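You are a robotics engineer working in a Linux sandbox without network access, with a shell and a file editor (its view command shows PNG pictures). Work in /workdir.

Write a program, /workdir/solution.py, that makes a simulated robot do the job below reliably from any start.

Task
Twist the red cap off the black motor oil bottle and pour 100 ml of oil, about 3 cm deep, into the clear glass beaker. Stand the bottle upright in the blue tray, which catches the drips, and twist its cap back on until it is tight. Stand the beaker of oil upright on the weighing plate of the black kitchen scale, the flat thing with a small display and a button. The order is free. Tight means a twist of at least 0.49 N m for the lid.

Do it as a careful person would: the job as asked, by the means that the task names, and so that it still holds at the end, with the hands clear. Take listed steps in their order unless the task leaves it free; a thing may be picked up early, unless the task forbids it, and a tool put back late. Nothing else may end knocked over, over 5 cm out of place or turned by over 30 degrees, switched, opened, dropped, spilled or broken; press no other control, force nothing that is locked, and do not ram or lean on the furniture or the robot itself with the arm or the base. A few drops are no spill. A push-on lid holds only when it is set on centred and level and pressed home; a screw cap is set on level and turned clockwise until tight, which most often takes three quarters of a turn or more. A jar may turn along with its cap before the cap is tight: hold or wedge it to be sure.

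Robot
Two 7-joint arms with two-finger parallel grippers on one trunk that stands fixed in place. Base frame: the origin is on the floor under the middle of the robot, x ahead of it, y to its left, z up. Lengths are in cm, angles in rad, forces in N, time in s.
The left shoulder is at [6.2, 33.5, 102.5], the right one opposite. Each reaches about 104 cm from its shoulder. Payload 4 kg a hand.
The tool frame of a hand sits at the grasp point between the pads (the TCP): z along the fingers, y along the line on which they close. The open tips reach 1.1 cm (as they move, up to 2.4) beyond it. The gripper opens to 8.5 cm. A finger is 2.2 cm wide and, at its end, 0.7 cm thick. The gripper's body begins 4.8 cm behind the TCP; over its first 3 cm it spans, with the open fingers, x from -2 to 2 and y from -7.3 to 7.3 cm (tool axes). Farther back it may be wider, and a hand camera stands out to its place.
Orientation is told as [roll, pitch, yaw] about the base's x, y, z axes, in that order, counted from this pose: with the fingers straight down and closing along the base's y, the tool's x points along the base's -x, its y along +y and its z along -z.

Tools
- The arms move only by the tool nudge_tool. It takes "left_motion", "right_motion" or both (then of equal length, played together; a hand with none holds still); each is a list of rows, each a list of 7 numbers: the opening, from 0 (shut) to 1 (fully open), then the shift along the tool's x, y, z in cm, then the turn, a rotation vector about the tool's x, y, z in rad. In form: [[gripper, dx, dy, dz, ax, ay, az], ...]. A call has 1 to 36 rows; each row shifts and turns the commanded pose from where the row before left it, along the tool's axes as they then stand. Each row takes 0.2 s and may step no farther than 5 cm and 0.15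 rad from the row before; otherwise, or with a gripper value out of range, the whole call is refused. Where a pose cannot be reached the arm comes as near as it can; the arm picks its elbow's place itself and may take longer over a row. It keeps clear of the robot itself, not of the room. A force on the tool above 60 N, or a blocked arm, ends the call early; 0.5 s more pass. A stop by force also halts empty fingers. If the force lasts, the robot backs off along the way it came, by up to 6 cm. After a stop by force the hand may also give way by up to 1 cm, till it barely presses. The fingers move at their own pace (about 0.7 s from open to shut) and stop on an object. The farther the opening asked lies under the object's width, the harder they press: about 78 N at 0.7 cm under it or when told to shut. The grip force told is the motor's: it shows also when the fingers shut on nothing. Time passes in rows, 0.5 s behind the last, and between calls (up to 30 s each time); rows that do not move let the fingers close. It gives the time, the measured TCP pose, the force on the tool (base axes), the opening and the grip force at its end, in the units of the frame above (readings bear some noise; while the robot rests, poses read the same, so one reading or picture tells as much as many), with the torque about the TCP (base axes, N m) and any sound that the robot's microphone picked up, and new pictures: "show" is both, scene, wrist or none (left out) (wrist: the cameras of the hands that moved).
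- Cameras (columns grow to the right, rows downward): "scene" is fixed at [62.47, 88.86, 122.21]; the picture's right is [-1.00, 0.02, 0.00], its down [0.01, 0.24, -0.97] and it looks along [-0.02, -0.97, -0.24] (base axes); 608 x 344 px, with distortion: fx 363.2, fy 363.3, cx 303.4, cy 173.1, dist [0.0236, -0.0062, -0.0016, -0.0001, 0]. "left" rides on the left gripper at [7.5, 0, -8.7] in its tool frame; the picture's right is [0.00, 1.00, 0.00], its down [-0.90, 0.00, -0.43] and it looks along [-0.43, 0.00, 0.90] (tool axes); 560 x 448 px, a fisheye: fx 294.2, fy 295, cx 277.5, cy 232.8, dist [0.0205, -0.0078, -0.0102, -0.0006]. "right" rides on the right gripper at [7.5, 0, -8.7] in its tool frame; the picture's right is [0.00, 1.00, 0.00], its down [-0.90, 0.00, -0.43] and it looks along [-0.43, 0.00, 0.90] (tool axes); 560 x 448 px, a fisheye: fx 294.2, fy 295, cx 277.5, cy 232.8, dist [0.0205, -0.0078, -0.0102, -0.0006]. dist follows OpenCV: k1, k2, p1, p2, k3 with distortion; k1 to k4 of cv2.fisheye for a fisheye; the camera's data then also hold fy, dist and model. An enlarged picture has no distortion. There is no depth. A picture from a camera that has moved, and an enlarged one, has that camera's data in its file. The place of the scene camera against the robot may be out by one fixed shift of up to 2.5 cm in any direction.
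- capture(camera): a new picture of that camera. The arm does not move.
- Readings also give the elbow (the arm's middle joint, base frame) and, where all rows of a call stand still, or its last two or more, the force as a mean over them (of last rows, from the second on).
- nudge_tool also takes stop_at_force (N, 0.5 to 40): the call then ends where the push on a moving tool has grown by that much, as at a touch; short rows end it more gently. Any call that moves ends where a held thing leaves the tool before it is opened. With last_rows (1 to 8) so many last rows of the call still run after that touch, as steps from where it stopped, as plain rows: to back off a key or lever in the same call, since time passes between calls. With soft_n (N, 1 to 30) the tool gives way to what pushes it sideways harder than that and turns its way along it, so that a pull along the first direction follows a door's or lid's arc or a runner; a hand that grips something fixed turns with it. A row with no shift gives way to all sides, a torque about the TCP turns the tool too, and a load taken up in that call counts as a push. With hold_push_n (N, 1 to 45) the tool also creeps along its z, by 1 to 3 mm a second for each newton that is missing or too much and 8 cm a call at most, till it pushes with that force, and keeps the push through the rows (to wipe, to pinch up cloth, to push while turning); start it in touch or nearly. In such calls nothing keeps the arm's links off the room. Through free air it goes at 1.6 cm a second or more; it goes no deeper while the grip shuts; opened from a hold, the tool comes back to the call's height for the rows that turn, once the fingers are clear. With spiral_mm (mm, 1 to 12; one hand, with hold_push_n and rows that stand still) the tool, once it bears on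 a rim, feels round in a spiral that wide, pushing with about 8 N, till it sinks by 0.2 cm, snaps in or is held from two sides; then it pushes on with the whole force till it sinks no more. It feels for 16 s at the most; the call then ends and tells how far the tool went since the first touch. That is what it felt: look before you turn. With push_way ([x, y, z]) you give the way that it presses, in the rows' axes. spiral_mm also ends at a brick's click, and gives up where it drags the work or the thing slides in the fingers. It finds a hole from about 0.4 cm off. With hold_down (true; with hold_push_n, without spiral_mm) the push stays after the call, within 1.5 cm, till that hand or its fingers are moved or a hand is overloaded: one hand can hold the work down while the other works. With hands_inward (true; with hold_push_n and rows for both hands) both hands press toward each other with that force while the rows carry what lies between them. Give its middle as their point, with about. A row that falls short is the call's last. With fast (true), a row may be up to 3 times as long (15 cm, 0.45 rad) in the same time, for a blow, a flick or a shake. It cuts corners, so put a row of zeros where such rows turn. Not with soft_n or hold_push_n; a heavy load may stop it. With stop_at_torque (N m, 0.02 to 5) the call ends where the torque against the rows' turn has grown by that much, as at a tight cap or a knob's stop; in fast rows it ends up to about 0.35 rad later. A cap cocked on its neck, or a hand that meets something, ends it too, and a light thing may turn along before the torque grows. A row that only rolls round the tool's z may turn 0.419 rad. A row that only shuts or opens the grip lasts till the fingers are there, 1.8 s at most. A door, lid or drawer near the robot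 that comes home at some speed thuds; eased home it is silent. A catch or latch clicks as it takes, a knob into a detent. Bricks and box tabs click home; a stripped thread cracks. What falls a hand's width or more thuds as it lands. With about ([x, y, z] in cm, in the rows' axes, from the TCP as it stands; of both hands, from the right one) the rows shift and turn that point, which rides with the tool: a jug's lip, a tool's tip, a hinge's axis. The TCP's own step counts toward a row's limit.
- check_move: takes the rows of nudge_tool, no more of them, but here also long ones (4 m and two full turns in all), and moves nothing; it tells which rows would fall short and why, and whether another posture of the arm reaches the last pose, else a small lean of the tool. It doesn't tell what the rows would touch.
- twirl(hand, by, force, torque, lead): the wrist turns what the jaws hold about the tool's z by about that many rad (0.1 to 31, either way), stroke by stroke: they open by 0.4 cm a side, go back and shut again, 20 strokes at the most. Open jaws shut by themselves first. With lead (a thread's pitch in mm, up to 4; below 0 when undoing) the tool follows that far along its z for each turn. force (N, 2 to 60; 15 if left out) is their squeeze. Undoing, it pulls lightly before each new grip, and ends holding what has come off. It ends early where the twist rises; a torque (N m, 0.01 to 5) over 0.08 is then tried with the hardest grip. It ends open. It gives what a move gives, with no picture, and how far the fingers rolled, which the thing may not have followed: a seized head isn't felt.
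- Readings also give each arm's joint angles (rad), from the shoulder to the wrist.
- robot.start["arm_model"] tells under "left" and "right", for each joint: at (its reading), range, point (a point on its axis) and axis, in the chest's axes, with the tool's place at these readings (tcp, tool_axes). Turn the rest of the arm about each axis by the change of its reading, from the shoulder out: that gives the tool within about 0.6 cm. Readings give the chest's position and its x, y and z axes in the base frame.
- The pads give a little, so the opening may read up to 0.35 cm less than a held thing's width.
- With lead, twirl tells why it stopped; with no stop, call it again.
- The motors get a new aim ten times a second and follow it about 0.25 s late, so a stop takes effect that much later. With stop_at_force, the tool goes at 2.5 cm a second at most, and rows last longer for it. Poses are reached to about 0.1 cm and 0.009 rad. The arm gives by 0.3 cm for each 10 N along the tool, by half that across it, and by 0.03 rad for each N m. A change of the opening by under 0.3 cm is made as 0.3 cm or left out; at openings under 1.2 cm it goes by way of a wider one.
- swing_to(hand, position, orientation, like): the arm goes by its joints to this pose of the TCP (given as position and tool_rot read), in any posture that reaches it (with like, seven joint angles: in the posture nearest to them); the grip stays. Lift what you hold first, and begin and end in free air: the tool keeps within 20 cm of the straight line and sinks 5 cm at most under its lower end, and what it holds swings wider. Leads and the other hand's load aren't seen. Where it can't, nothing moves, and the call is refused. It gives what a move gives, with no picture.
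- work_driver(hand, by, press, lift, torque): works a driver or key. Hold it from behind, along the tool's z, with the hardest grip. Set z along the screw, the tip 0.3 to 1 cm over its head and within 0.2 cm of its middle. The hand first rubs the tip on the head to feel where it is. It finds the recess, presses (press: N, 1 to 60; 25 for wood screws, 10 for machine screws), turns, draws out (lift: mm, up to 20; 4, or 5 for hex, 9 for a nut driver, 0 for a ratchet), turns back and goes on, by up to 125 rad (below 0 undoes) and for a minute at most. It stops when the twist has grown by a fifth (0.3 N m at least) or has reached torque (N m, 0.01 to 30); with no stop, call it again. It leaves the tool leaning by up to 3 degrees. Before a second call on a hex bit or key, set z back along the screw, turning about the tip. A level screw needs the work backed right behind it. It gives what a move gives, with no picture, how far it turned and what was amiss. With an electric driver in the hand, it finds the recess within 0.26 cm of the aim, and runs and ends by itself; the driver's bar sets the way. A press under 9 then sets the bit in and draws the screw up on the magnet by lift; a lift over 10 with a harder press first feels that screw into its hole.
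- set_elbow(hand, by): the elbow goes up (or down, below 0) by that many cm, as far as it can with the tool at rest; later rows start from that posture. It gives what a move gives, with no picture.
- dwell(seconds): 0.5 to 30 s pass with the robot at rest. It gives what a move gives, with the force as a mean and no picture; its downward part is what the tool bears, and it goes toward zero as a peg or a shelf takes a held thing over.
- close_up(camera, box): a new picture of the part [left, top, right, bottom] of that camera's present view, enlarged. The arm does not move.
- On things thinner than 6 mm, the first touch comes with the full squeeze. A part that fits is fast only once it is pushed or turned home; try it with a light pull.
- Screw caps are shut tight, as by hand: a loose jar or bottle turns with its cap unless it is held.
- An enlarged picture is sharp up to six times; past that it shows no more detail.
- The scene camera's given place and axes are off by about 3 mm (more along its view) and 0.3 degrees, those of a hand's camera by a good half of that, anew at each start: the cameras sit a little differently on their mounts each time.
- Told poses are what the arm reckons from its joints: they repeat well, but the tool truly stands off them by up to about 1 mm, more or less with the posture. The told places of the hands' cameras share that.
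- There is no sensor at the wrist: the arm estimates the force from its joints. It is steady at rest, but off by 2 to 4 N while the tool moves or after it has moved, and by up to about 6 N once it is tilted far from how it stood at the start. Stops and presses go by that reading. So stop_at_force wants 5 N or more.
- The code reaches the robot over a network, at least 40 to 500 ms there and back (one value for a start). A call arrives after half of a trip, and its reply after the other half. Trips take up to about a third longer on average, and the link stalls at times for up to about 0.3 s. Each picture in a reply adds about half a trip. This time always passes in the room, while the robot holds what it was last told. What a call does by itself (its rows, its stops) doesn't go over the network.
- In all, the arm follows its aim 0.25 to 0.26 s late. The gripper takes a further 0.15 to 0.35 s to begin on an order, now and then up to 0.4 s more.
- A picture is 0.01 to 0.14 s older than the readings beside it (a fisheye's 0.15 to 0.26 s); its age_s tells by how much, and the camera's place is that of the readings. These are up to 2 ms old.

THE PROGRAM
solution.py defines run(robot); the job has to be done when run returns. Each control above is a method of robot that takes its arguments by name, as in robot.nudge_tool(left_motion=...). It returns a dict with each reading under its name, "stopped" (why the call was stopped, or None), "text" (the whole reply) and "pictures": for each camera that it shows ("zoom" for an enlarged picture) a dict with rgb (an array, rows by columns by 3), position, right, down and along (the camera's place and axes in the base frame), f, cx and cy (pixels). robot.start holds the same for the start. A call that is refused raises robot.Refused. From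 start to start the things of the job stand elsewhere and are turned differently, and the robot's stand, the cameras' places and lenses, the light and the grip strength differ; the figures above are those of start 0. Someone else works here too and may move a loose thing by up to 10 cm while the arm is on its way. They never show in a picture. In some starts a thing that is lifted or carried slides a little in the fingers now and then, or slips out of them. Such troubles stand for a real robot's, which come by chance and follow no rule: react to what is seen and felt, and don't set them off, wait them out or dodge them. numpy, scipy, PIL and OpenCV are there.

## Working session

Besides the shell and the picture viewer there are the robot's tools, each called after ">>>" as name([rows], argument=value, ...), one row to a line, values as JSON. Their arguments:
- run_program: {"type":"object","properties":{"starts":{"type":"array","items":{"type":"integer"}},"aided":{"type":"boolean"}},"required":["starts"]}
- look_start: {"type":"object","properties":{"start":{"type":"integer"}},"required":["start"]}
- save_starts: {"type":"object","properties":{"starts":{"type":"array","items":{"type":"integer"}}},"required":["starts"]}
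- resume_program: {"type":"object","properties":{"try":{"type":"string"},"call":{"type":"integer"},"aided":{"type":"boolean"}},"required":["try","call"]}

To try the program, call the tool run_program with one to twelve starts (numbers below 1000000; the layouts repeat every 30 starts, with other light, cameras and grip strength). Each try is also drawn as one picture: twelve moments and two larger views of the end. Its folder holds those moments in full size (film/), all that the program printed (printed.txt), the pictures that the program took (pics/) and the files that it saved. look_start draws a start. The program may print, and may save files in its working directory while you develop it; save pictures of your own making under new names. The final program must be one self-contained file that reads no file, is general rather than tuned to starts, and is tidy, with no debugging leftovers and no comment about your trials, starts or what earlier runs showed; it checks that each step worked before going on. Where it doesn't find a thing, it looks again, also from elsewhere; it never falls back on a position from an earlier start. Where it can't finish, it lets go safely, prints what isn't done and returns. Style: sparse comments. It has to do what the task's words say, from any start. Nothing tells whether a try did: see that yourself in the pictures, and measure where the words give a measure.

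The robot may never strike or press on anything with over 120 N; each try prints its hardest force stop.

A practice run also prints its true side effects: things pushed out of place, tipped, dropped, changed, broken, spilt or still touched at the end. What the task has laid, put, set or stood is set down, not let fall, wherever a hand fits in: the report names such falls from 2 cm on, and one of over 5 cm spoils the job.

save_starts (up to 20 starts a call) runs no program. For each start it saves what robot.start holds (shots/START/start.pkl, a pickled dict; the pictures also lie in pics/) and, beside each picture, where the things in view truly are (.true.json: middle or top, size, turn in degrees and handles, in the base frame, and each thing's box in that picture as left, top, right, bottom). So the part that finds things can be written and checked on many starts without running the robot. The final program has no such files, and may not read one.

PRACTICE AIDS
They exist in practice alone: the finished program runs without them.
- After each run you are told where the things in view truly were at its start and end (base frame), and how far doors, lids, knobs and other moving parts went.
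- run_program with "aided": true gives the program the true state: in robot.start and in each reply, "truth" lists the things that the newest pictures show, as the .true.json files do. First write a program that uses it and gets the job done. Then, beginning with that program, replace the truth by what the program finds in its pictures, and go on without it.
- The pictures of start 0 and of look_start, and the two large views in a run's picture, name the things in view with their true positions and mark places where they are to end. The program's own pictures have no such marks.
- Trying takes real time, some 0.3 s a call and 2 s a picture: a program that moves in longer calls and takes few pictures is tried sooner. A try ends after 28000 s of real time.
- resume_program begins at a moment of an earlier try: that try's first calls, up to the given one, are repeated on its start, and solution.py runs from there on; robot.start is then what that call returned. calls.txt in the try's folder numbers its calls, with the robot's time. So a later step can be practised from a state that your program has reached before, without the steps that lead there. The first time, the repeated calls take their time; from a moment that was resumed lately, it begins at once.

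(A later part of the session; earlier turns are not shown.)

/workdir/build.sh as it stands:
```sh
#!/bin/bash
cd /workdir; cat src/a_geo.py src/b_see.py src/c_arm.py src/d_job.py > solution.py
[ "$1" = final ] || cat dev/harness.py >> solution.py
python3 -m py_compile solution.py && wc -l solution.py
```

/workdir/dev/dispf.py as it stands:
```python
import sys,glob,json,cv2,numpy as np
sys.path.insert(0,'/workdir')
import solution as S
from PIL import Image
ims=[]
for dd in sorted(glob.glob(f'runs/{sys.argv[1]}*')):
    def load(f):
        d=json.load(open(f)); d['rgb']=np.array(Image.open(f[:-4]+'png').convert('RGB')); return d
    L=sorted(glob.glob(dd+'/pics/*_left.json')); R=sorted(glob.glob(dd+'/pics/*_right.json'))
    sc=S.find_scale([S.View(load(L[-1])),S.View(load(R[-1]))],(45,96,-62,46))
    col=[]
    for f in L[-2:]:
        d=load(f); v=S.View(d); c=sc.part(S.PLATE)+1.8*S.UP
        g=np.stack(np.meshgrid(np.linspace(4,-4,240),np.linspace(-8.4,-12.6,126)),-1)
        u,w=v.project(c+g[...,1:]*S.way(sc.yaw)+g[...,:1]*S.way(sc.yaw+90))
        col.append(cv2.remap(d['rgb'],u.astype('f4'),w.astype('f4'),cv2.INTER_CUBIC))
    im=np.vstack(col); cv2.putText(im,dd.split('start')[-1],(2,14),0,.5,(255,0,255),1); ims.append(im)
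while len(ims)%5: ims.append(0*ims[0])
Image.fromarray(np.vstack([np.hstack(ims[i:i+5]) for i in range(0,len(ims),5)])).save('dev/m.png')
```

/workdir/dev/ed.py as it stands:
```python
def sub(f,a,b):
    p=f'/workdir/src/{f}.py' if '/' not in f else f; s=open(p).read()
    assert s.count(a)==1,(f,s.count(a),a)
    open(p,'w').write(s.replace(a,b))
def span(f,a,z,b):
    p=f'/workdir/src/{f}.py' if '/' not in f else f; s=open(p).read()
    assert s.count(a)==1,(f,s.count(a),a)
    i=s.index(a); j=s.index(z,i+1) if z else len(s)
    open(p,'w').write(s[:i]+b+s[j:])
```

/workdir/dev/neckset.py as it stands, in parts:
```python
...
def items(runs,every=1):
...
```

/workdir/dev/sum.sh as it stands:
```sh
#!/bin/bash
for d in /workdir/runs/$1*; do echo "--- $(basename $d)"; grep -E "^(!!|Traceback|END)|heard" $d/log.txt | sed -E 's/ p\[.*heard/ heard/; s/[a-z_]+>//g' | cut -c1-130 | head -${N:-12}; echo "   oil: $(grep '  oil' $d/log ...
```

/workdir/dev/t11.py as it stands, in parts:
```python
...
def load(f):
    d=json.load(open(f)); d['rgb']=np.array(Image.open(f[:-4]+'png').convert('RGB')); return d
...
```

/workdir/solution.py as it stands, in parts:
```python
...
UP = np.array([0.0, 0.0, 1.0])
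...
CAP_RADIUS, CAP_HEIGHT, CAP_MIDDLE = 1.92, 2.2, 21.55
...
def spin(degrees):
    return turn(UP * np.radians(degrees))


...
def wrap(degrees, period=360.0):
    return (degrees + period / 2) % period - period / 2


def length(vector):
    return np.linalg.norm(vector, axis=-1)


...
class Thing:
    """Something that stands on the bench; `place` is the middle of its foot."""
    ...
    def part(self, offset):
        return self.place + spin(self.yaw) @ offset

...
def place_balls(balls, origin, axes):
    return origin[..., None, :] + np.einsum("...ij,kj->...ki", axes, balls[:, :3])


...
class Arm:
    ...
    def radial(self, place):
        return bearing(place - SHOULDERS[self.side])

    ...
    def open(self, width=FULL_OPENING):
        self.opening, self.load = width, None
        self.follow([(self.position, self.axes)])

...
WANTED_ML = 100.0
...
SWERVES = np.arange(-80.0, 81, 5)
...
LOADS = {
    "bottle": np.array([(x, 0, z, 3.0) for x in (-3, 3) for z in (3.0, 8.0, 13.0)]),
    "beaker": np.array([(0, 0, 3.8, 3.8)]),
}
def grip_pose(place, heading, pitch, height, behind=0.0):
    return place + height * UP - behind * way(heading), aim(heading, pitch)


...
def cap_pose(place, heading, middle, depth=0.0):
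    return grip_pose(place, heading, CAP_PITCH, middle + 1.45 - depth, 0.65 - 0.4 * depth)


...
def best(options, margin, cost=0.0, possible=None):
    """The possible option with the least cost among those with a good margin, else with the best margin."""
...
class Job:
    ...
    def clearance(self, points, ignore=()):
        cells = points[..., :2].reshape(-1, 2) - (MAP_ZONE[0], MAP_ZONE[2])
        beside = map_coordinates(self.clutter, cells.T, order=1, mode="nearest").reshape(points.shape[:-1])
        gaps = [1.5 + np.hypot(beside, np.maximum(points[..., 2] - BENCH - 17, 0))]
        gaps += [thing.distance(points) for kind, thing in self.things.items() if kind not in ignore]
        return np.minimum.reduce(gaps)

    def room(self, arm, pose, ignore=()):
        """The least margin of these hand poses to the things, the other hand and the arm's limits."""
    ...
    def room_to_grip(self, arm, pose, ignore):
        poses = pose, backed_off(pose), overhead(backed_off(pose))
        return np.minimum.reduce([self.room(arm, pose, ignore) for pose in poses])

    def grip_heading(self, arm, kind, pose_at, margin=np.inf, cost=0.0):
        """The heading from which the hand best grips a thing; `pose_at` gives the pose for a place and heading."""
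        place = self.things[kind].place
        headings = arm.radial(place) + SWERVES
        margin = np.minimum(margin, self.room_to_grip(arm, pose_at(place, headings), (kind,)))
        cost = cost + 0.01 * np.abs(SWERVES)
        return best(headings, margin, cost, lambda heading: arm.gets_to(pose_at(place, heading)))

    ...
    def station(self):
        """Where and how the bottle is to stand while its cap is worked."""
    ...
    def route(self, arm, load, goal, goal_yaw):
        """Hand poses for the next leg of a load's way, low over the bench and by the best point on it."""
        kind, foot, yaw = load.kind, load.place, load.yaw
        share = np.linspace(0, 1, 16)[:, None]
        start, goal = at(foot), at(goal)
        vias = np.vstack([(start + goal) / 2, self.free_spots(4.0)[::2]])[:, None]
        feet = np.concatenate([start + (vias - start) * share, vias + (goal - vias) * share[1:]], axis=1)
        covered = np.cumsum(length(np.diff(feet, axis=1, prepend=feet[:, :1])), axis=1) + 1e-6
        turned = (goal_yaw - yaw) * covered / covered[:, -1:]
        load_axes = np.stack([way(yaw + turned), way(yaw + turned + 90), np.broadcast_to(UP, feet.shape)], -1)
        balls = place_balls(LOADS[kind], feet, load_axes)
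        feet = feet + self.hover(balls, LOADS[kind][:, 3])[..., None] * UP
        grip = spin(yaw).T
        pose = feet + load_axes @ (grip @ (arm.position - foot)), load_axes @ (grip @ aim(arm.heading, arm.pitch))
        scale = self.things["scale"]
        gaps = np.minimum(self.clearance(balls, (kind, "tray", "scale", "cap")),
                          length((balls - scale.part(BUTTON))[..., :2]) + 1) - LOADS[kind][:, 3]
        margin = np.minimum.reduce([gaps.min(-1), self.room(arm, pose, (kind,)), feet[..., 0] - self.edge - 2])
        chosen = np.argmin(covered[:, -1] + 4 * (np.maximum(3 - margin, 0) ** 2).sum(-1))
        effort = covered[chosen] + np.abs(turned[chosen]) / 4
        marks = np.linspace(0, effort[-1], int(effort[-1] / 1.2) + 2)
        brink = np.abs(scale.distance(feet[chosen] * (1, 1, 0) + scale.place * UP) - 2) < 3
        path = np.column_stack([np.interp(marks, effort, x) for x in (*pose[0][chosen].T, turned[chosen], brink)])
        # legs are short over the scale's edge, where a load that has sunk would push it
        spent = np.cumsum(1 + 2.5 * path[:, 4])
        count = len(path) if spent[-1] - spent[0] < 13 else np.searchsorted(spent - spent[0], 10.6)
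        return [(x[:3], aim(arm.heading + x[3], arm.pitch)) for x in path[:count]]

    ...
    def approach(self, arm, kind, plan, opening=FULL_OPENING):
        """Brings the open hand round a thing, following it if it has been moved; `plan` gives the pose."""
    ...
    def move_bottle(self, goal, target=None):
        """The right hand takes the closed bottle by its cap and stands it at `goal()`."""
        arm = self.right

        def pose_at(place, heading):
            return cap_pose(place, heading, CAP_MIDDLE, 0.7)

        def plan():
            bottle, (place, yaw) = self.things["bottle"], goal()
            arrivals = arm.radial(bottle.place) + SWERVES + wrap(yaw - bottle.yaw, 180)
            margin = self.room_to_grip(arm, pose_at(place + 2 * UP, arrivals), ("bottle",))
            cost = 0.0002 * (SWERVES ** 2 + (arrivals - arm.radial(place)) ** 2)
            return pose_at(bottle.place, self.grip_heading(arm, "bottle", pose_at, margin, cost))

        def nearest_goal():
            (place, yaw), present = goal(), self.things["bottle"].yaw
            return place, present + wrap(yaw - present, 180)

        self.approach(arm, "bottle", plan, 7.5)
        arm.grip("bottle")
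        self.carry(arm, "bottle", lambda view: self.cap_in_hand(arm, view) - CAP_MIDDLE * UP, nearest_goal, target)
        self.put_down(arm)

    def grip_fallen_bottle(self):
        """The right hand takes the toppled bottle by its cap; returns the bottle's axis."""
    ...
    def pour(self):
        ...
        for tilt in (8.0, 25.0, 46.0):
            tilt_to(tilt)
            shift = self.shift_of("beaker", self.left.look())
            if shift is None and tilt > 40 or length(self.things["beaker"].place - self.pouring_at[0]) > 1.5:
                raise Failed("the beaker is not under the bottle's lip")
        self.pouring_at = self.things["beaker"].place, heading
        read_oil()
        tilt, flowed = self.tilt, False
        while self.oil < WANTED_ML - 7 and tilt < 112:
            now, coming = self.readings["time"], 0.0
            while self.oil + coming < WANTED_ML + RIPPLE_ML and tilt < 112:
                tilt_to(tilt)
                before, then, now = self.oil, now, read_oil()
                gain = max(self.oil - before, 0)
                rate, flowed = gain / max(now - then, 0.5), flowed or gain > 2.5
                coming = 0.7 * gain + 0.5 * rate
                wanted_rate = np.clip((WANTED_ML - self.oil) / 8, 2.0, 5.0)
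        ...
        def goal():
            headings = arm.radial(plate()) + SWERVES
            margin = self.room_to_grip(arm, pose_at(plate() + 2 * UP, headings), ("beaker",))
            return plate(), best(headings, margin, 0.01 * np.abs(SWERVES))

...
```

```bash
cd /workdir && cp solution.py dev/solution_049.py && python3 - <<'E'
import sys; sys.path.insert(0,'dev')
from ed import *
span('d_job','''        chosen = np.argmin(covered[:, -1] + 4 *''','''        marks = np.linspace(0, effort[-1]''','''        efforts = covered + np.abs(turned) / 4
        chosen = np.argmin((np.gradient(efforts, axis=1) * (1 + 3 * np.maximum(3 - margin, 0) ** 2)).sum(-1))
        effort = efforts[chosen]
''')
span('d_job','''        """The right hand takes the closed bottle by its cap and stands it at `goal()`."""''','''        self.approach(arm, "bottle", plan, 7.5)''','''        """The right hand takes the closed bottle by its cap and stands it at `goal()`."""
        arm, arrival = self.right, 0.0

        def pose_at(place, heading):
            return cap_pose(place, heading, CAP_MIDDLE, 0.7)

        def plan():
            nonlocal arrival
            bottle, (place, yaw) = self.things["bottle"], goal()
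            twist = wrap(yaw - bottle.yaw, 180)
            arrivals = arm.radial(bottle.place) + SWERVES + twist
            margin = self.room_to_grip(arm, pose_at(place + 2 * UP, arrivals), ("bottle",))
            cost = 0.0002 * (SWERVES ** 2 + (arrivals - arm.radial(place)) ** 2)
            heading = self.grip_heading(arm, "bottle", pose_at, margin, cost)
            arrival = heading + twist
            return pose_at(bottle.place, heading)

        def nearest_goal():
            place, yaw = goal()
            planned = self.things["bottle"].yaw + arrival - arm.heading
            return place, planned + wrap(yaw - planned, 180)

''')
sub('d_job','while self.oil < WANTED_ML - 7 and','while self.oil < WANTED_ML - 5 and')
E
./build.sh final; python3 dev/t11.py
cat > dev/t12.py <<'E'
# old against new route on the carries of earlier runs: legs, and least margins on the way
import sys,glob,pickle,importlib.util,numpy as np
def mod(n,p):
    sp=importlib.util.spec_from_file_location(n,p); m=importlib.util.module_from_spec(sp); sys.modules[n]=m; sp.loader.exec_module(m); return m
OLD,NEW=mod('o','dev/solution_049.py'),mod('n','solution.py')
class Rb: start={}; Refused=Exception
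def sim(S,d,what):
    j=S.Job(Rb()); j.edge,j.clutter=d['edge'],d['clutter']; j.things={k:S.Thing(v[0],v[1].copy(),v[2]) for k,v in d['things'].items()}
    if what=='beaker':
        arm,kind=j.left,'beaker'; b=j.things[kind]; pose_at=lambda p,h:S.grip_pose(p,h,55.,7.3); place=j.things['scale'].part(S.PLATE)
        hs=arm.radial(b.place)+S.SWERVES; h=S.best(hs,j.room_to_grip(arm,pose_at(b.place,hs),(kind,)),.01*abs(S.SWERVES)); b.yaw=h
        hs=arm.radial(place)+S.SWERVES; gy=S.best(hs,j.room_to_grip(arm,pose_at(place+2*S.UP,hs),(kind,)),.01*abs(S.SWERVES))
    else:
        arm,kind=j.right,'bottle'; b=j.things[kind]; pose_at=lambda p,h:S.cap_pose(p,h,S.CAP_MIDDLE,.7)
        place,yaw=j.station() if what=='station' else (j.things['tray'].place,j.things['tray'].yaw)
        tw=S.wrap(yaw-b.yaw,180); hs=arm.radial(b.place)+S.SWERVES; ar=hs+tw
        m=np.minimum(j.room_to_grip(arm,pose_at(place+2*S.UP,ar),(kind,)),j.room_to_grip(arm,pose_at(b.place,hs),(kind,)))
        h=S.best(hs,m,.0002*(S.SWERVES**2+(ar-arm.radial(place))**2)+.01*abs(S.SWERVES)); gy=b.yaw+tw
    def setp(p,A):
        j.readings.update({arm.side+'_position':p,arm.side+'_tool_rot':S.Rotation.from_matrix(A@S.TOOL_AT_ZERO).as_euler('xyz')})
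        b.place=arm.position+S.spin(arm.heading)@grip; b.yaw=y0+arm.heading-h
    y0=b.yaw; p,A=pose_at(b.place,h); grip=S.spin(-h)@(b.place-p); setp(p,A); gap=room=99
    for leg in range(20):
        if leg and S.length((b.place-place)[:2])<.8 and abs(gy-b.yaw)<4: break
        for p,A in j.route(arm,b,place,gy):
            setp(p,A); balls=S.place_balls(S.LOADS[kind],b.place,S.spin(b.yaw))
            gap=min(gap,(j.clearance(balls,(kind,'tray','scale','cap'))-S.LOADS[kind][:,3]).min()); room=min(room,j.room(arm,(p,A),(kind,)))
    return leg,gap,room
res={}
for dd in sorted(glob.glob('runs/027*')+glob.glob('runs/028*')+glob.glob('runs/030*')+glob.glob('runs/048*')+glob.glob('runs/05*')):
    for what,st in (('station','open_bottle'),('tray','beaker_to_scale'),('beaker','beaker_to_scale')):
        try: d=pickle.load(open(f'{dd}/state_{st}.pkl','rb'))
        except Exception: continue
        if what=='tray': d['things']['bottle']=pickle.load(open(f'{dd}/state_bottle_to_tray.pkl','rb'))['things']['bottle']
        o,n=sim(OLD,d,what),sim(NEW,d,what); res.setdefault(what,[]).append((o,n))
        if min(n[1:])<1.5 or n[0]>9 or o[0]>12: print(dd,what,np.round(o,1),np.round(n,1))
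for k,v in res.items():
    v=np.array(v); print(k,len(v),'legs mean/max',v[:,:,0].mean(0).round(1),v[:,:,0].max(0),'gap min',v[:,:,1].min(0).round(1),'room min',v[:,:,2].min(0).round(1))
E
python3 dev/t12.py
```

```text
1494 solution.py
['runs/049_start28/pics/000_left.json', 'runs/049_start28/pics/005_left.json', 'runs/049_start28/pics/108_left.json'] ['runs/049_start28/pics/000_right.json', 'runs/049_start28/pics/006_right.json', 'runs/049_start28/pics/011_right.json', 'runs/049_start28/pics/016_right.json']
station [55.5 -2.  85. ] 70.0 bottle yaw 162.66793164964628 turn 87.33206835035372
near look: yaw 159.1084443018796 turn -89.10844430187959
-89 62,-2/-29 57,-2/-55 55,-2/-92
91 63,-2/28 59,-2/60 56,-2/88
station 42 legs mean/max [2.4 2.4] [4. 4.] gap min [3. 3.] room min [7.5 7.5]
tray 42 legs mean/max [4.5 4.5] [6. 6.] gap min [2.4 2.4] room min [7.7 7.7]
beaker 42 legs mean/max [4.7 4.7] [8. 8.] gap min [9.8 9.8] room min [4.7 4.7]
```

```bash
cd /workdir && ./build.sh && ls dev/*.json 2>/dev/null
```

```text
1662 solution.py
```

>>> run_program(starts=[50,51,52,53,54,55,56,57,58,59,28], aided=true)

```text
start 50: the program ran to its end; ended at 528 s after 337 calls; force stops 0; side effects: none; picture: runs/050_start50/film.png
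truly, at the start (base frame, cm): motor oil bottle middle [56.5, -7.5, 96.1], turned -4.0 degrees; lab beaker middle [49.0, 20.0, 89.7], turned 85.0 degrees; bolt tray top [62.7, -36.6, 85.4], turned -12.0 degrees; kitchen scale pan top [62.9, 34.0, 86.8], turned -90.0 degrees; lid middle [56.5, -7.5, 106.5], turned -4.0 degrees; kitchen scale tare button middle [52.5, 28.5, 86.9], slid to -0.0 (shut 0.0, open 0.2)
truly, at the end (base frame, cm): motor oil bottle middle [62.8, -36.7, 96.7], turned -11.0 degrees; lab beaker middle [63.4, 34.0, 91.5], turned 100.0 degrees; bolt tray top [62.7, -36.6, 85.4], turned -12.0 degrees; kitchen scale pan top [62.9, 34.0, 86.8], turned -90.0 degrees; lid middle [62.7, -36.7, 107.1], turned -42.0 degrees
truly, parts that move: kitchen scale tare button slides from 0 (shut) to 2 (open) mm: -0 at the start, -0 to -0 on the way, -0 at the end; vice jaw slides from 0 (shut) to 80 (open) mm: 0 at the start, 0 to 0 on the way, 0 at the end; vice screw bar turns from 0 (shut) to 200 (open) degrees: 0 at the start, 0 to 0 on the way, 0 at the end

start 51: the program ran to its end; ended at 419 s after 348 calls; force stops 0; side effects: none; picture: runs/050_start51/film.png
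truly, at the start (base frame, cm): motor oil bottle middle [64.6, -7.9, 96.1], turned -28.0 degrees; lab beaker middle [46.3, 15.4, 89.7], turned -159.0 degrees; bolt tray top [58.7, -45.8, 85.2], turned 112.0 degrees; kitchen scale pan top [66.5, 29.0, 86.8], turned -90.0 degrees; lid middle [64.6, -7.9, 106.5], turned -28.0 degrees; kitchen scale tare button middle [56.1, 23.5, 86.9], slid to -0.0 (shut 0.0, open 0.2)
truly, at the end (base frame, cm): motor oil bottle middle [58.8, -45.8, 96.5], turned 113.0 degrees; lab beaker middle [66.4, 29.3, 91.5], turned -179.0 degrees; bolt tray top [58.7, -45.8, 85.2], turned 112.0 degrees; kitchen scale pan top [66.5, 29.0, 86.8], turned -90.0 degrees; lid middle [58.8, -45.8, 106.9], turned 124.0 degrees
truly, parts that move: kitchen scale tare button slides from 0 (shut) to 2 (open) mm: -0 at the start, -0 to -0 on the way, -0 at the end; vice jaw slides from 0 (shut) to 80 (open) mm: 0 at the start, 0 to 0 on the way, 0 at the end; vice screw bar turns from 0 (shut) to 200 (open) degrees: 0 at the start, 0 to 0 on the way, 0 at the end

start 52: the program ran to its end; ended at 524 s after 315 calls; force stops 0; side effects: none; picture: runs/050_start52/film.png
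truly, at the start (base frame, cm): motor oil bottle middle [61.0, -4.1, 96.1], turned 161.0 degrees; lab beaker middle [48.7, 18.0, 89.7], turned 159.0 degrees; bolt tray top [58.3, -18.7, 85.2], turned -178.0 degrees; kitchen scale pan top [71.8, 30.3, 86.8], turned -90.0 degrees; lid middle [61.0, -4.1, 106.5], turned 161.0 degrees; kitchen scale tare button middle [61.4, 24.8, 86.9], slid to -0.0 (shut 0.0, open 0.2); blue bolt tray middle [58.3, -18.7, 87.0], turned -178.0 degrees; vice jaw middle [41.5, 60.0, 92.0], slid to 0.0 (shut 0.0, open 8.0)
truly, at the end (base frame, cm): motor oil bottle middle [58.6, -19.0, 96.5], turned -177.0 degrees; lab beaker middle [71.7, 30.3, 91.5], turned -168.0 degrees; bolt tray top [58.3, -18.7, 85.2], turned -178.0 degrees; kitchen scale pan top [71.8, 30.3, 86.8], turned -90.0 degrees; lid middle [58.6, -19.0, 106.9], turned 60.0 degrees
truly, parts that move: kitchen scale tare button slides from 0 (shut) to 2 (open) mm: -0 at the start, -0 to -0 on the way, -0 at the end; vice jaw slides from 0 (shut) to 80 (open) mm: 0 at the start, 0 to 0 on the way, 0 at the end; vice screw bar turns from 0 (shut) to 200 (open) degrees: 0 at the start, 0 to 0 on the way, 0 at the end

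start 53: the program ran to its end; ended at 465 s after 331 calls; force stops 0; side effects: none; picture: runs/050_start53/film.png
truly, at the start (base frame, cm): motor oil bottle middle [54.4, -2.3, 96.1], turned -171.0 degrees; lab beaker middle [57.0, 10.5, 89.7], turned -90.0 degrees; bolt tray top [60.4, -27.9, 85.2], turned -151.0 degrees; kitchen scale pan top [73.2, 29.0, 86.8], turned -90.0 degrees; lid middle [54.4, -2.3, 106.5], turned -171.0 degrees; blue bolt tray middle [60.4, -27.9, 87.0], turned -151.0 degrees
truly, at the end (base frame, cm): motor oil bottle middle [60.1, -27.9, 96.5], turned -150.0 degrees; lab beaker middle [72.7, 28.9, 91.5], turned -69.0 degrees; bolt tray top [60.4, -27.9, 85.2], turned -151.0 degrees; kitchen scale pan top [73.2, 29.0, 86.8], turned -90.0 degrees; lid middle [60.1, -27.9, 106.9], turned -169.0 degrees
truly, parts that move: kitchen scale tare button slides from 0 (shut) to 2 (open) mm: -0 at the start, -0 to -0 on the way, -0 at the end; vice jaw slides from 0 (shut) to 80 (open) mm: 0 at the start, 0 to 0 on the way, 0 at the end; vice screw bar turns from 0 (shut) to 200 (open) degrees: 0 at the start, 0 to 0 on the way, 0 at the end

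start 54: the program ran to its end; ended at 477 s after 320 calls; force stops 0; side effects: none; picture: runs/050_start54/film.png
truly, at the start (base frame, cm): motor oil bottle middle [60.4, -18.6, 96.1], turned 125.0 degrees; lab beaker middle [64.7, 1.4, 89.7], turned -107.0 degrees; bolt tray top [51.5, -42.2, 85.2], turned 31.0 degrees; kitchen scale pan top [62.4, 29.0, 86.8], turned -90.0 degrees; lid middle [60.4, -18.6, 106.5], turned 125.0 degrees; kitchen scale tare button middle [52.0, 23.5, 86.9], slid to -0.0 (shut 0.0, open 0.2); blue bolt tray middle [51.5, -42.2, 87.0], turned 31.0 degrees; kitchen scale middle [60.6, 29.0, 85.9], turned -90.0 degrees
truly, at the end (base frame, cm): motor oil bottle middle [51.5, -42.1, 96.5], turned 31.0 degrees; lab beaker middle [62.3, 29.4, 91.5], turned -82.0 degrees; bolt tray top [51.5, -42.2, 85.2], turned 31.0 degrees; kitchen scale pan top [62.4, 29.0, 86.8], turned -90.0 degrees; lid middle [51.5, -42.1, 106.9], turned 4.0 degrees
truly, parts that move: kitchen scale tare button slides from 0 (shut) to 2 (open) mm: -0 at the start, -0 to -0 on the way, -0 at the end; vice jaw slides from 0 (shut) to 80 (open) mm: 0 at the start, 0 to 0 on the way, 0 at the end; vice screw bar turns from 0 (shut) to 200 (open) degrees: 0 at the start, 0 to 0 on the way, 0 at the end

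start 55: the program ran to its end; ended at 488 s after 324 calls; force stops 0; side effects: none; picture: runs/050_start55/film.png
truly, at the start (base frame, cm): motor oil bottle middle [62.4, -6.2, 96.1], turned -12.0 degrees; lab beaker middle [64.3, 8.1, 89.7], turned 159.0 degrees; bolt tray top [59.4, -31.6, 85.2], turned -103.0 degrees; kitchen scale pan top [63.2, 29.0, 86.8], turned -90.0 degrees; lid middle [62.4, -6.2, 106.5], turned -13.0 degrees; kitchen scale tare button middle [52.8, 23.5, 86.9], slid to -0.0 (shut 0.0, open 0.2); blue bolt tray middle [59.4, -31.6, 87.0], turned -103.0 degrees
truly, at the end (base frame, cm): motor oil bottle middle [59.4, -31.6, 96.5], turned 76.0 degrees; lab beaker middle [63.7, 29.2, 91.5], turned 178.0 degrees; bolt tray top [59.4, -31.6, 85.2], turned -103.0 degrees; kitchen scale pan top [63.2, 29.0, 86.8], turned -90.0 degrees; lid middle [59.4, -31.6, 106.9], turned 69.0 degrees
truly, parts that move: kitchen scale tare button slides from 0 (shut) to 2 (open) mm: -0 at the start, -0 to -0 on the way, -0 at the end; vice jaw slides from 0 (shut) to 80 (open) mm: 0 at the start, 0 to 0 on the way, 0 at the end; vice screw bar turns from 0 (shut) to 200 (open) degrees: 0 at the start, 0 to 0 on the way, 0 at the end

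start 56: the program ran to its end; ended at 468 s after 323 calls; force stops 0; side effects: none; picture: runs/050_start56/film.png
truly, at the start (base frame, cm): motor oil bottle middle [51.3, -2.8, 96.1], turned 45.0 degrees; lab beaker middle [48.5, 15.7, 89.7], turned -165.0 degrees; bolt tray top [56.2, -21.5, 85.2], turned 157.0 degrees; kitchen scale pan top [64.4, 34.0, 86.8], turned -90.0 degrees; lid middle [51.3, -2.8, 106.5], turned 45.0 degrees; kitchen scale tare button middle [54.0, 28.5, 86.9], slid to -0.0 (shut 0.0, open 0.2); blue bolt tray middle [56.2, -21.5, 87.0], turned 157.0 degrees
truly, at the end (base frame, cm): motor oil bottle middle [56.4, -21.4, 96.5], turned -23.0 degrees; lab beaker middle [64.6, 34.4, 91.5], turned -131.0 degrees; bolt tray top [56.2, -21.5, 85.2], turned 157.0 degrees; kitchen scale pan top [64.4, 34.0, 86.8], turned -90.0 degrees; lid middle [56.4, -21.4, 107.0], turned 14.0 degrees
truly, parts that move: kitchen scale tare button slides from 0 (shut) to 2 (open) mm: -0 at the start, -0 to -0 on the way, -0 at the end; vice jaw slides from 0 (shut) to 80 (open) mm: 0 at the start, 0 to 0 on the way, 0 at the end; vice screw bar turns from 0 (shut) to 200 (open) degrees: 0 at the start, 0 to 0 on the way, 0 at the end

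start 57: the program ran to its end; ended at 430 s after 336 calls; force stops 0; side effects: none; picture: runs/050_start57/film.png
truly, at the start (base frame, cm): motor oil bottle middle [64.5, -11.2, 96.1], turned -29.0 degrees; lab beaker middle [45.4, 9.4, 89.7], turned 140.0 degrees; bolt tray top [62.9, -36.8, 85.4], turned -109.0 degrees; kitchen scale pan top [65.8, 24.0, 86.8], turned -90.0 degrees; lid middle [64.5, -11.2, 106.5], turned -29.0 degrees; kitchen scale tare button middle [55.4, 18.5, 86.9], slid to -0.0 (shut 0.0, open 0.2); blue bolt tray middle [62.9, -36.8, 87.1], turned -109.0 degrees; kitchen scale middle [64.0, 24.0, 85.9], turned -90.0 degrees
truly, at the end (base frame, cm): motor oil bottle middle [63.1, -36.7, 96.7], turned -109.0 degrees; lab beaker middle [66.1, 24.1, 91.5], turned 163.0 degrees; bolt tray top [62.9, -36.8, 85.4], turned -109.0 degrees; kitchen scale pan top [65.8, 24.0, 86.8], turned -90.0 degrees; lid middle [62.9, -36.7, 107.1], turned -66.0 degrees
truly, parts that move: kitchen scale tare button slides from 0 (shut) to 2 (open) mm: -0 at the start, -0 to -0 on the way, -0 at the end; vice jaw slides from 0 (shut) to 80 (open) mm: 0 at the start, 0 to 0 on the way, 0 at the end; vice screw bar turns from 0 (shut) to 200 (open) degrees: 0 at the start, 0 to 0 on the way, 0 at the end

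start 58: the program ran to its end; ended at 533 s after 311 calls; force stops 0; side effects: none; picture: runs/050_start58/film.png
truly, at the start (base frame, cm): motor oil bottle middle [67.0, -2.7, 96.1], turned -22.0 degrees; lab beaker middle [60.1, 11.5, 89.7], turned 167.0 degrees; bolt tray top [61.2, -22.4, 85.2], turned 92.0 degrees; kitchen scale pan top [69.3, 34.0, 86.8], turned -90.0 degrees; lid middle [67.0, -2.7, 106.5], turned -22.0 degrees; blue bolt tray middle [61.2, -22.4, 87.0], turned 92.0 degrees
truly, at the end (base frame, cm): motor oil bottle middle [61.1, -22.6, 96.5], turned 94.0 degrees; lab beaker middle [69.4, 34.2, 91.5], turned -170.0 degrees; kitchen scale pan top [69.3, 34.0, 86.8], turned -90.0 degrees; lid middle [61.1, -22.6, 106.9], turned 77.0 degrees
truly, parts that move: kitchen scale tare button slides from 0 (shut) to 2 (open) mm: -0 at the start, -0 to -0 on the way, -0 at the end; vice jaw slides from 0 (shut) to 80 (open) mm: 0 at the start, 0 to 0 on the way, 0 at the end; vice screw bar turns from 0 (shut) to 200 (open) degrees: 0 at the start, 0 to 0 on the way, 0 at the end

start 59: the program ran to its end; ended at 458 s after 333 calls; force stops 0; side effects: none; picture: runs/050_start59/film.png
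truly, at the start (base frame, cm): motor oil bottle middle [63.0, -13.3, 96.1], turned 96.0 degrees; lab beaker middle [57.0, 2.9, 89.7], turned -150.0 degrees; bolt tray top [59.0, -39.1, 85.2], turned 16.0 degrees; kitchen scale pan top [61.4, 29.0, 86.8], turned -90.0 degrees; lid middle [63.0, -13.3, 106.5], turned 96.0 degrees; kitchen scale tare button middle [51.0, 23.5, 86.9], slid to -0.0 (shut 0.0, open 0.2); kitchen scale middle [59.6, 29.0, 85.9], turned -90.0 degrees
truly, at the end (base frame, cm): motor oil bottle middle [58.7, -38.8, 96.5], turned 17.0 degrees; lab beaker middle [61.5, 29.3, 91.5], turned -121.0 degrees; bolt tray top [59.0, -39.1, 85.2], turned 16.0 degrees; kitchen scale pan top [61.4, 29.0, 86.8], turned -90.0 degrees; lid middle [58.7, -38.8, 106.9], turned 2.0 degrees
truly, parts that move: kitchen scale tare button slides from 0 (shut) to 2 (open) mm: -0 at the start, -0 to -0 on the way, -0 at the end; vice jaw slides from 0 (shut) to 80 (open) mm: 0 at the start, 0 to 0 on the way, 0 at the end; vice screw bar turns from 0 (shut) to 200 (open) degrees: 0 at the start, 0 to 0 on the way, 0 at the end

start 28: the program ran to its end; ended at 463 s after 317 calls; force stops 0; side effects: none; picture: runs/050_start28/film.png
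truly, at the start (base frame, cm): motor oil bottle middle [67.0, -2.7, 96.1], turned -22.0 degrees; lab beaker middle [60.1, 11.5, 89.7], turned 167.0 degrees; bolt tray top [61.2, -22.4, 85.2], turned 92.0 degrees; kitchen scale pan top [69.3, 34.0, 86.8], turned -90.0 degrees; lid middle [67.0, -2.7, 106.5], turned -22.0 degrees; kitchen scale tare button middle [58.9, 28.5, 86.9], slid to -0.0 (shut 0.0, open 0.2); blue bolt tray middle [61.2, -22.4, 87.0], turned 92.0 degrees
truly, at the end (base frame, cm): motor oil bottle middle [61.4, -22.7, 96.5], turned 93.0 degrees; lab beaker middle [69.5, 34.4, 91.5], turned -170.0 degrees; bolt tray top [61.2, -22.4, 85.2], turned 92.0 degrees; kitchen scale pan top [69.3, 34.0, 86.8], turned -90.0 degrees; lid middle [61.4, -22.7, 106.9], turned 60.0 degrees
truly, parts that move: kitchen scale tare button slides from 0 (shut) to 2 (open) mm: -0 at the start, -0 to -0 on the way, -0 at the end; vice jaw slides from 0 (shut) to 80 (open) mm: 0 at the start, 0 to 0 on the way, 0 at the end; vice screw bar turns from 0 (shut) to 200 (open) degrees: 0 at the start, 0 to 0 on the way, 0 at the end
```

```bash
cd /workdir; N=8 dev/sum.sh 050 | grep -v "^END" | sed -E 's/oil: .*( [0-9]+ [0-9]+ [0-9]+ [0-9]+) $/oil ..\1/' | paste -sd' ' | sed 's/--- /\n/g'; for d in runs/050*; do echo -n "$(grep "screw_on [0-9-]" $d/log.txt | grep -v '^#' | awk '{printf "%.0f", $2}') "; done; echo; python3 dev/dispf.py 050
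```

```text
050_start28    oil .. 98 101 104 101 
050_start50 !! FAILED the beaker has slid in the left hand    oil .. 91 93 102 102 
050_start51    oil .. 94 98 103 100 
050_start52    oil .. 96 99 105 102 
050_start53    oil .. 93 97 103 101 
050_start54    oil .. 97 100 102 100 
050_start55    oil .. 98 100 103 99 
050_start56    oil .. 87 94 100 97 
050_start57    oil .. 91 95 100 98 
050_start58    oil .. 79 91 98 95 
050_start59    oil .. 91 96 107 104
274 276 266 271 273 271 288 267 265 268 268 
```

View /workdir/dev/m.png

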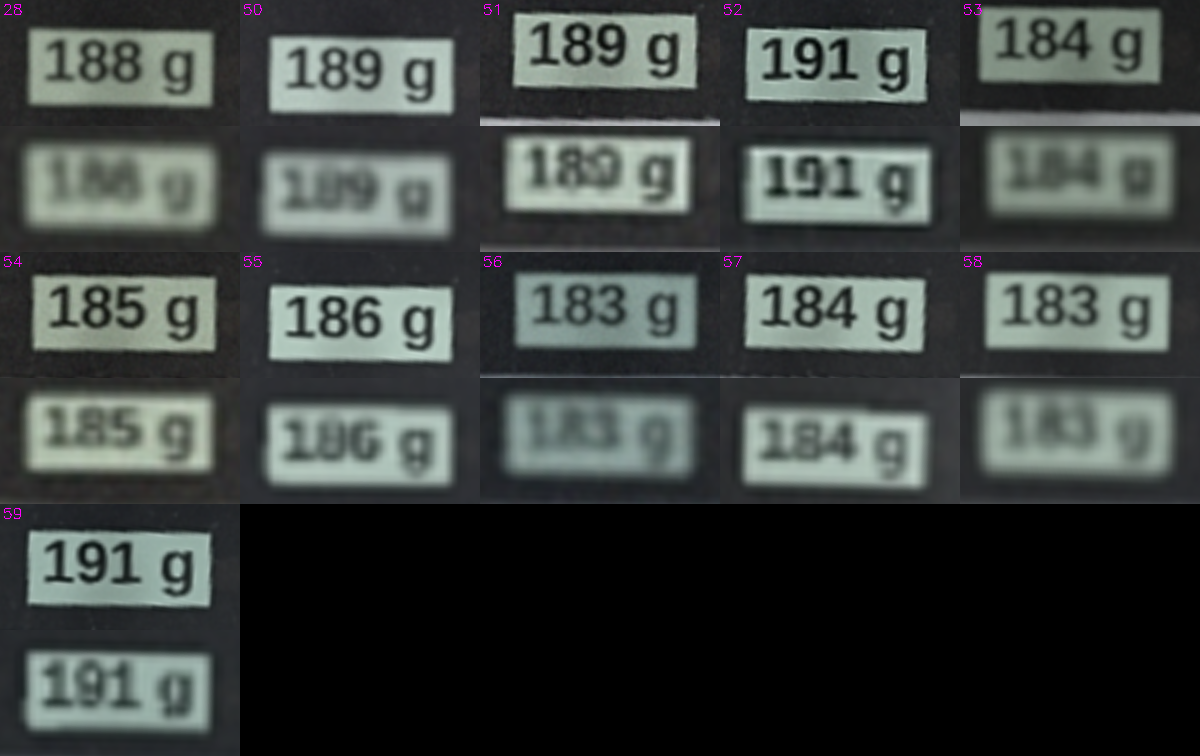

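```bash
cd /workdir && python3 - <<'E'
import glob,pickle,numpy as np
for dd in sorted(glob.glob('runs/050*')):
    out=[]
    for f in sorted(glob.glob(dd+'/v*.pkl')):
        d=pickle.load(open(f,'rb')); T={t['name']:t for t in d['truth']}
        if 'lid' in d['fresh'] and 'motor oil bottle' in d['fresh']:
            out.append((T['lid']['centre'][2],T['motor oil bottle']['centre'][2],T['lid'].get('tilt')))
    print(dd[-2:],'start',out[0],'end',out[-1],'rise %.2f'%((out[-1][0]-out[-1][1])-(out[0][0]-out[0][1])))
E
grep -E "screw_on>stroke" runs/050_start56/log.txt | grep -v check | sed -E 's/ q\[[^]]*\]//; s/[a-z_]+>//g' | cut -c1-175
```

```text
28 start (106.5, 96.1, 0) end (106.9, 96.5, 0) rise 0.00
50 start (106.5, 96.1, 0) end (107.1, 96.7, 1) rise -0.00
51 start (106.5, 96.1, 0) end (106.9, 96.5, 0) rise 0.00
52 start (106.5, 96.1, 0) end (106.9, 96.5, 0) rise 0.00
53 start (106.5, 96.1, 0) end (106.9, 96.5, 0) rise 0.00
54 start (106.5, 96.1, 0) end (106.9, 96.5, 0) rise 0.00
55 start (106.5, 96.1, 0) end (106.9, 96.5, 0) rise 0.00
56 start (106.5, 96.1, 0) end (107.0, 96.5, 0) rise 0.10
57 start (106.5, 96.1, 0) end (107.1, 96.7, 1) rise -0.00
58 start (106.5, 96.1, 0) end (106.9, 96.5, 0) rise 0.00
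59 start (106.5, 96.1, 0) end (106.9, 96.5, 0) rise 0.00
#239 t=319.2 L stroke n19 p[ 57.86   6.52 108.17] w3.97/71 F[1. 3. 8.] T[-0.37  0.1   0.32]
#245 t=333.6 L stroke n19 p[ 57.93   6.57 108.08] w3.92/70 F[1. 1. 7.] T[-0.49 -0.01  0.07]
#251 t=347.4 L stroke n19 p[ 57.81   6.62 108.07] w3.97/70 F[1. 0. 0.] T[0.   0.04 0.22] STOP stopped in row 17 (left hand): the torque grew by the amount asked; the commanded
#257 t=357.4 L stroke n19 p[ 57.07   6.47 108.02] w3.97/70 F[-0.  0.  1.] T[ 0.31  0.1  -0.1 ] STOP stopped in row 3 (left hand): the torque grew by the amount asked; the comm
```

```bash
cd /workdir && cp -r src dev/src_050 && ./build.sh final && awk 'length>120' solution.py | wc -l && grep -cE "truth|pickle|harness|/workdir" solution.py; md5sum solution.py
```

```text
1494 solution.py
0
0
de21e10f9b2dd17562dc96c5cca17f48  solution.py
```

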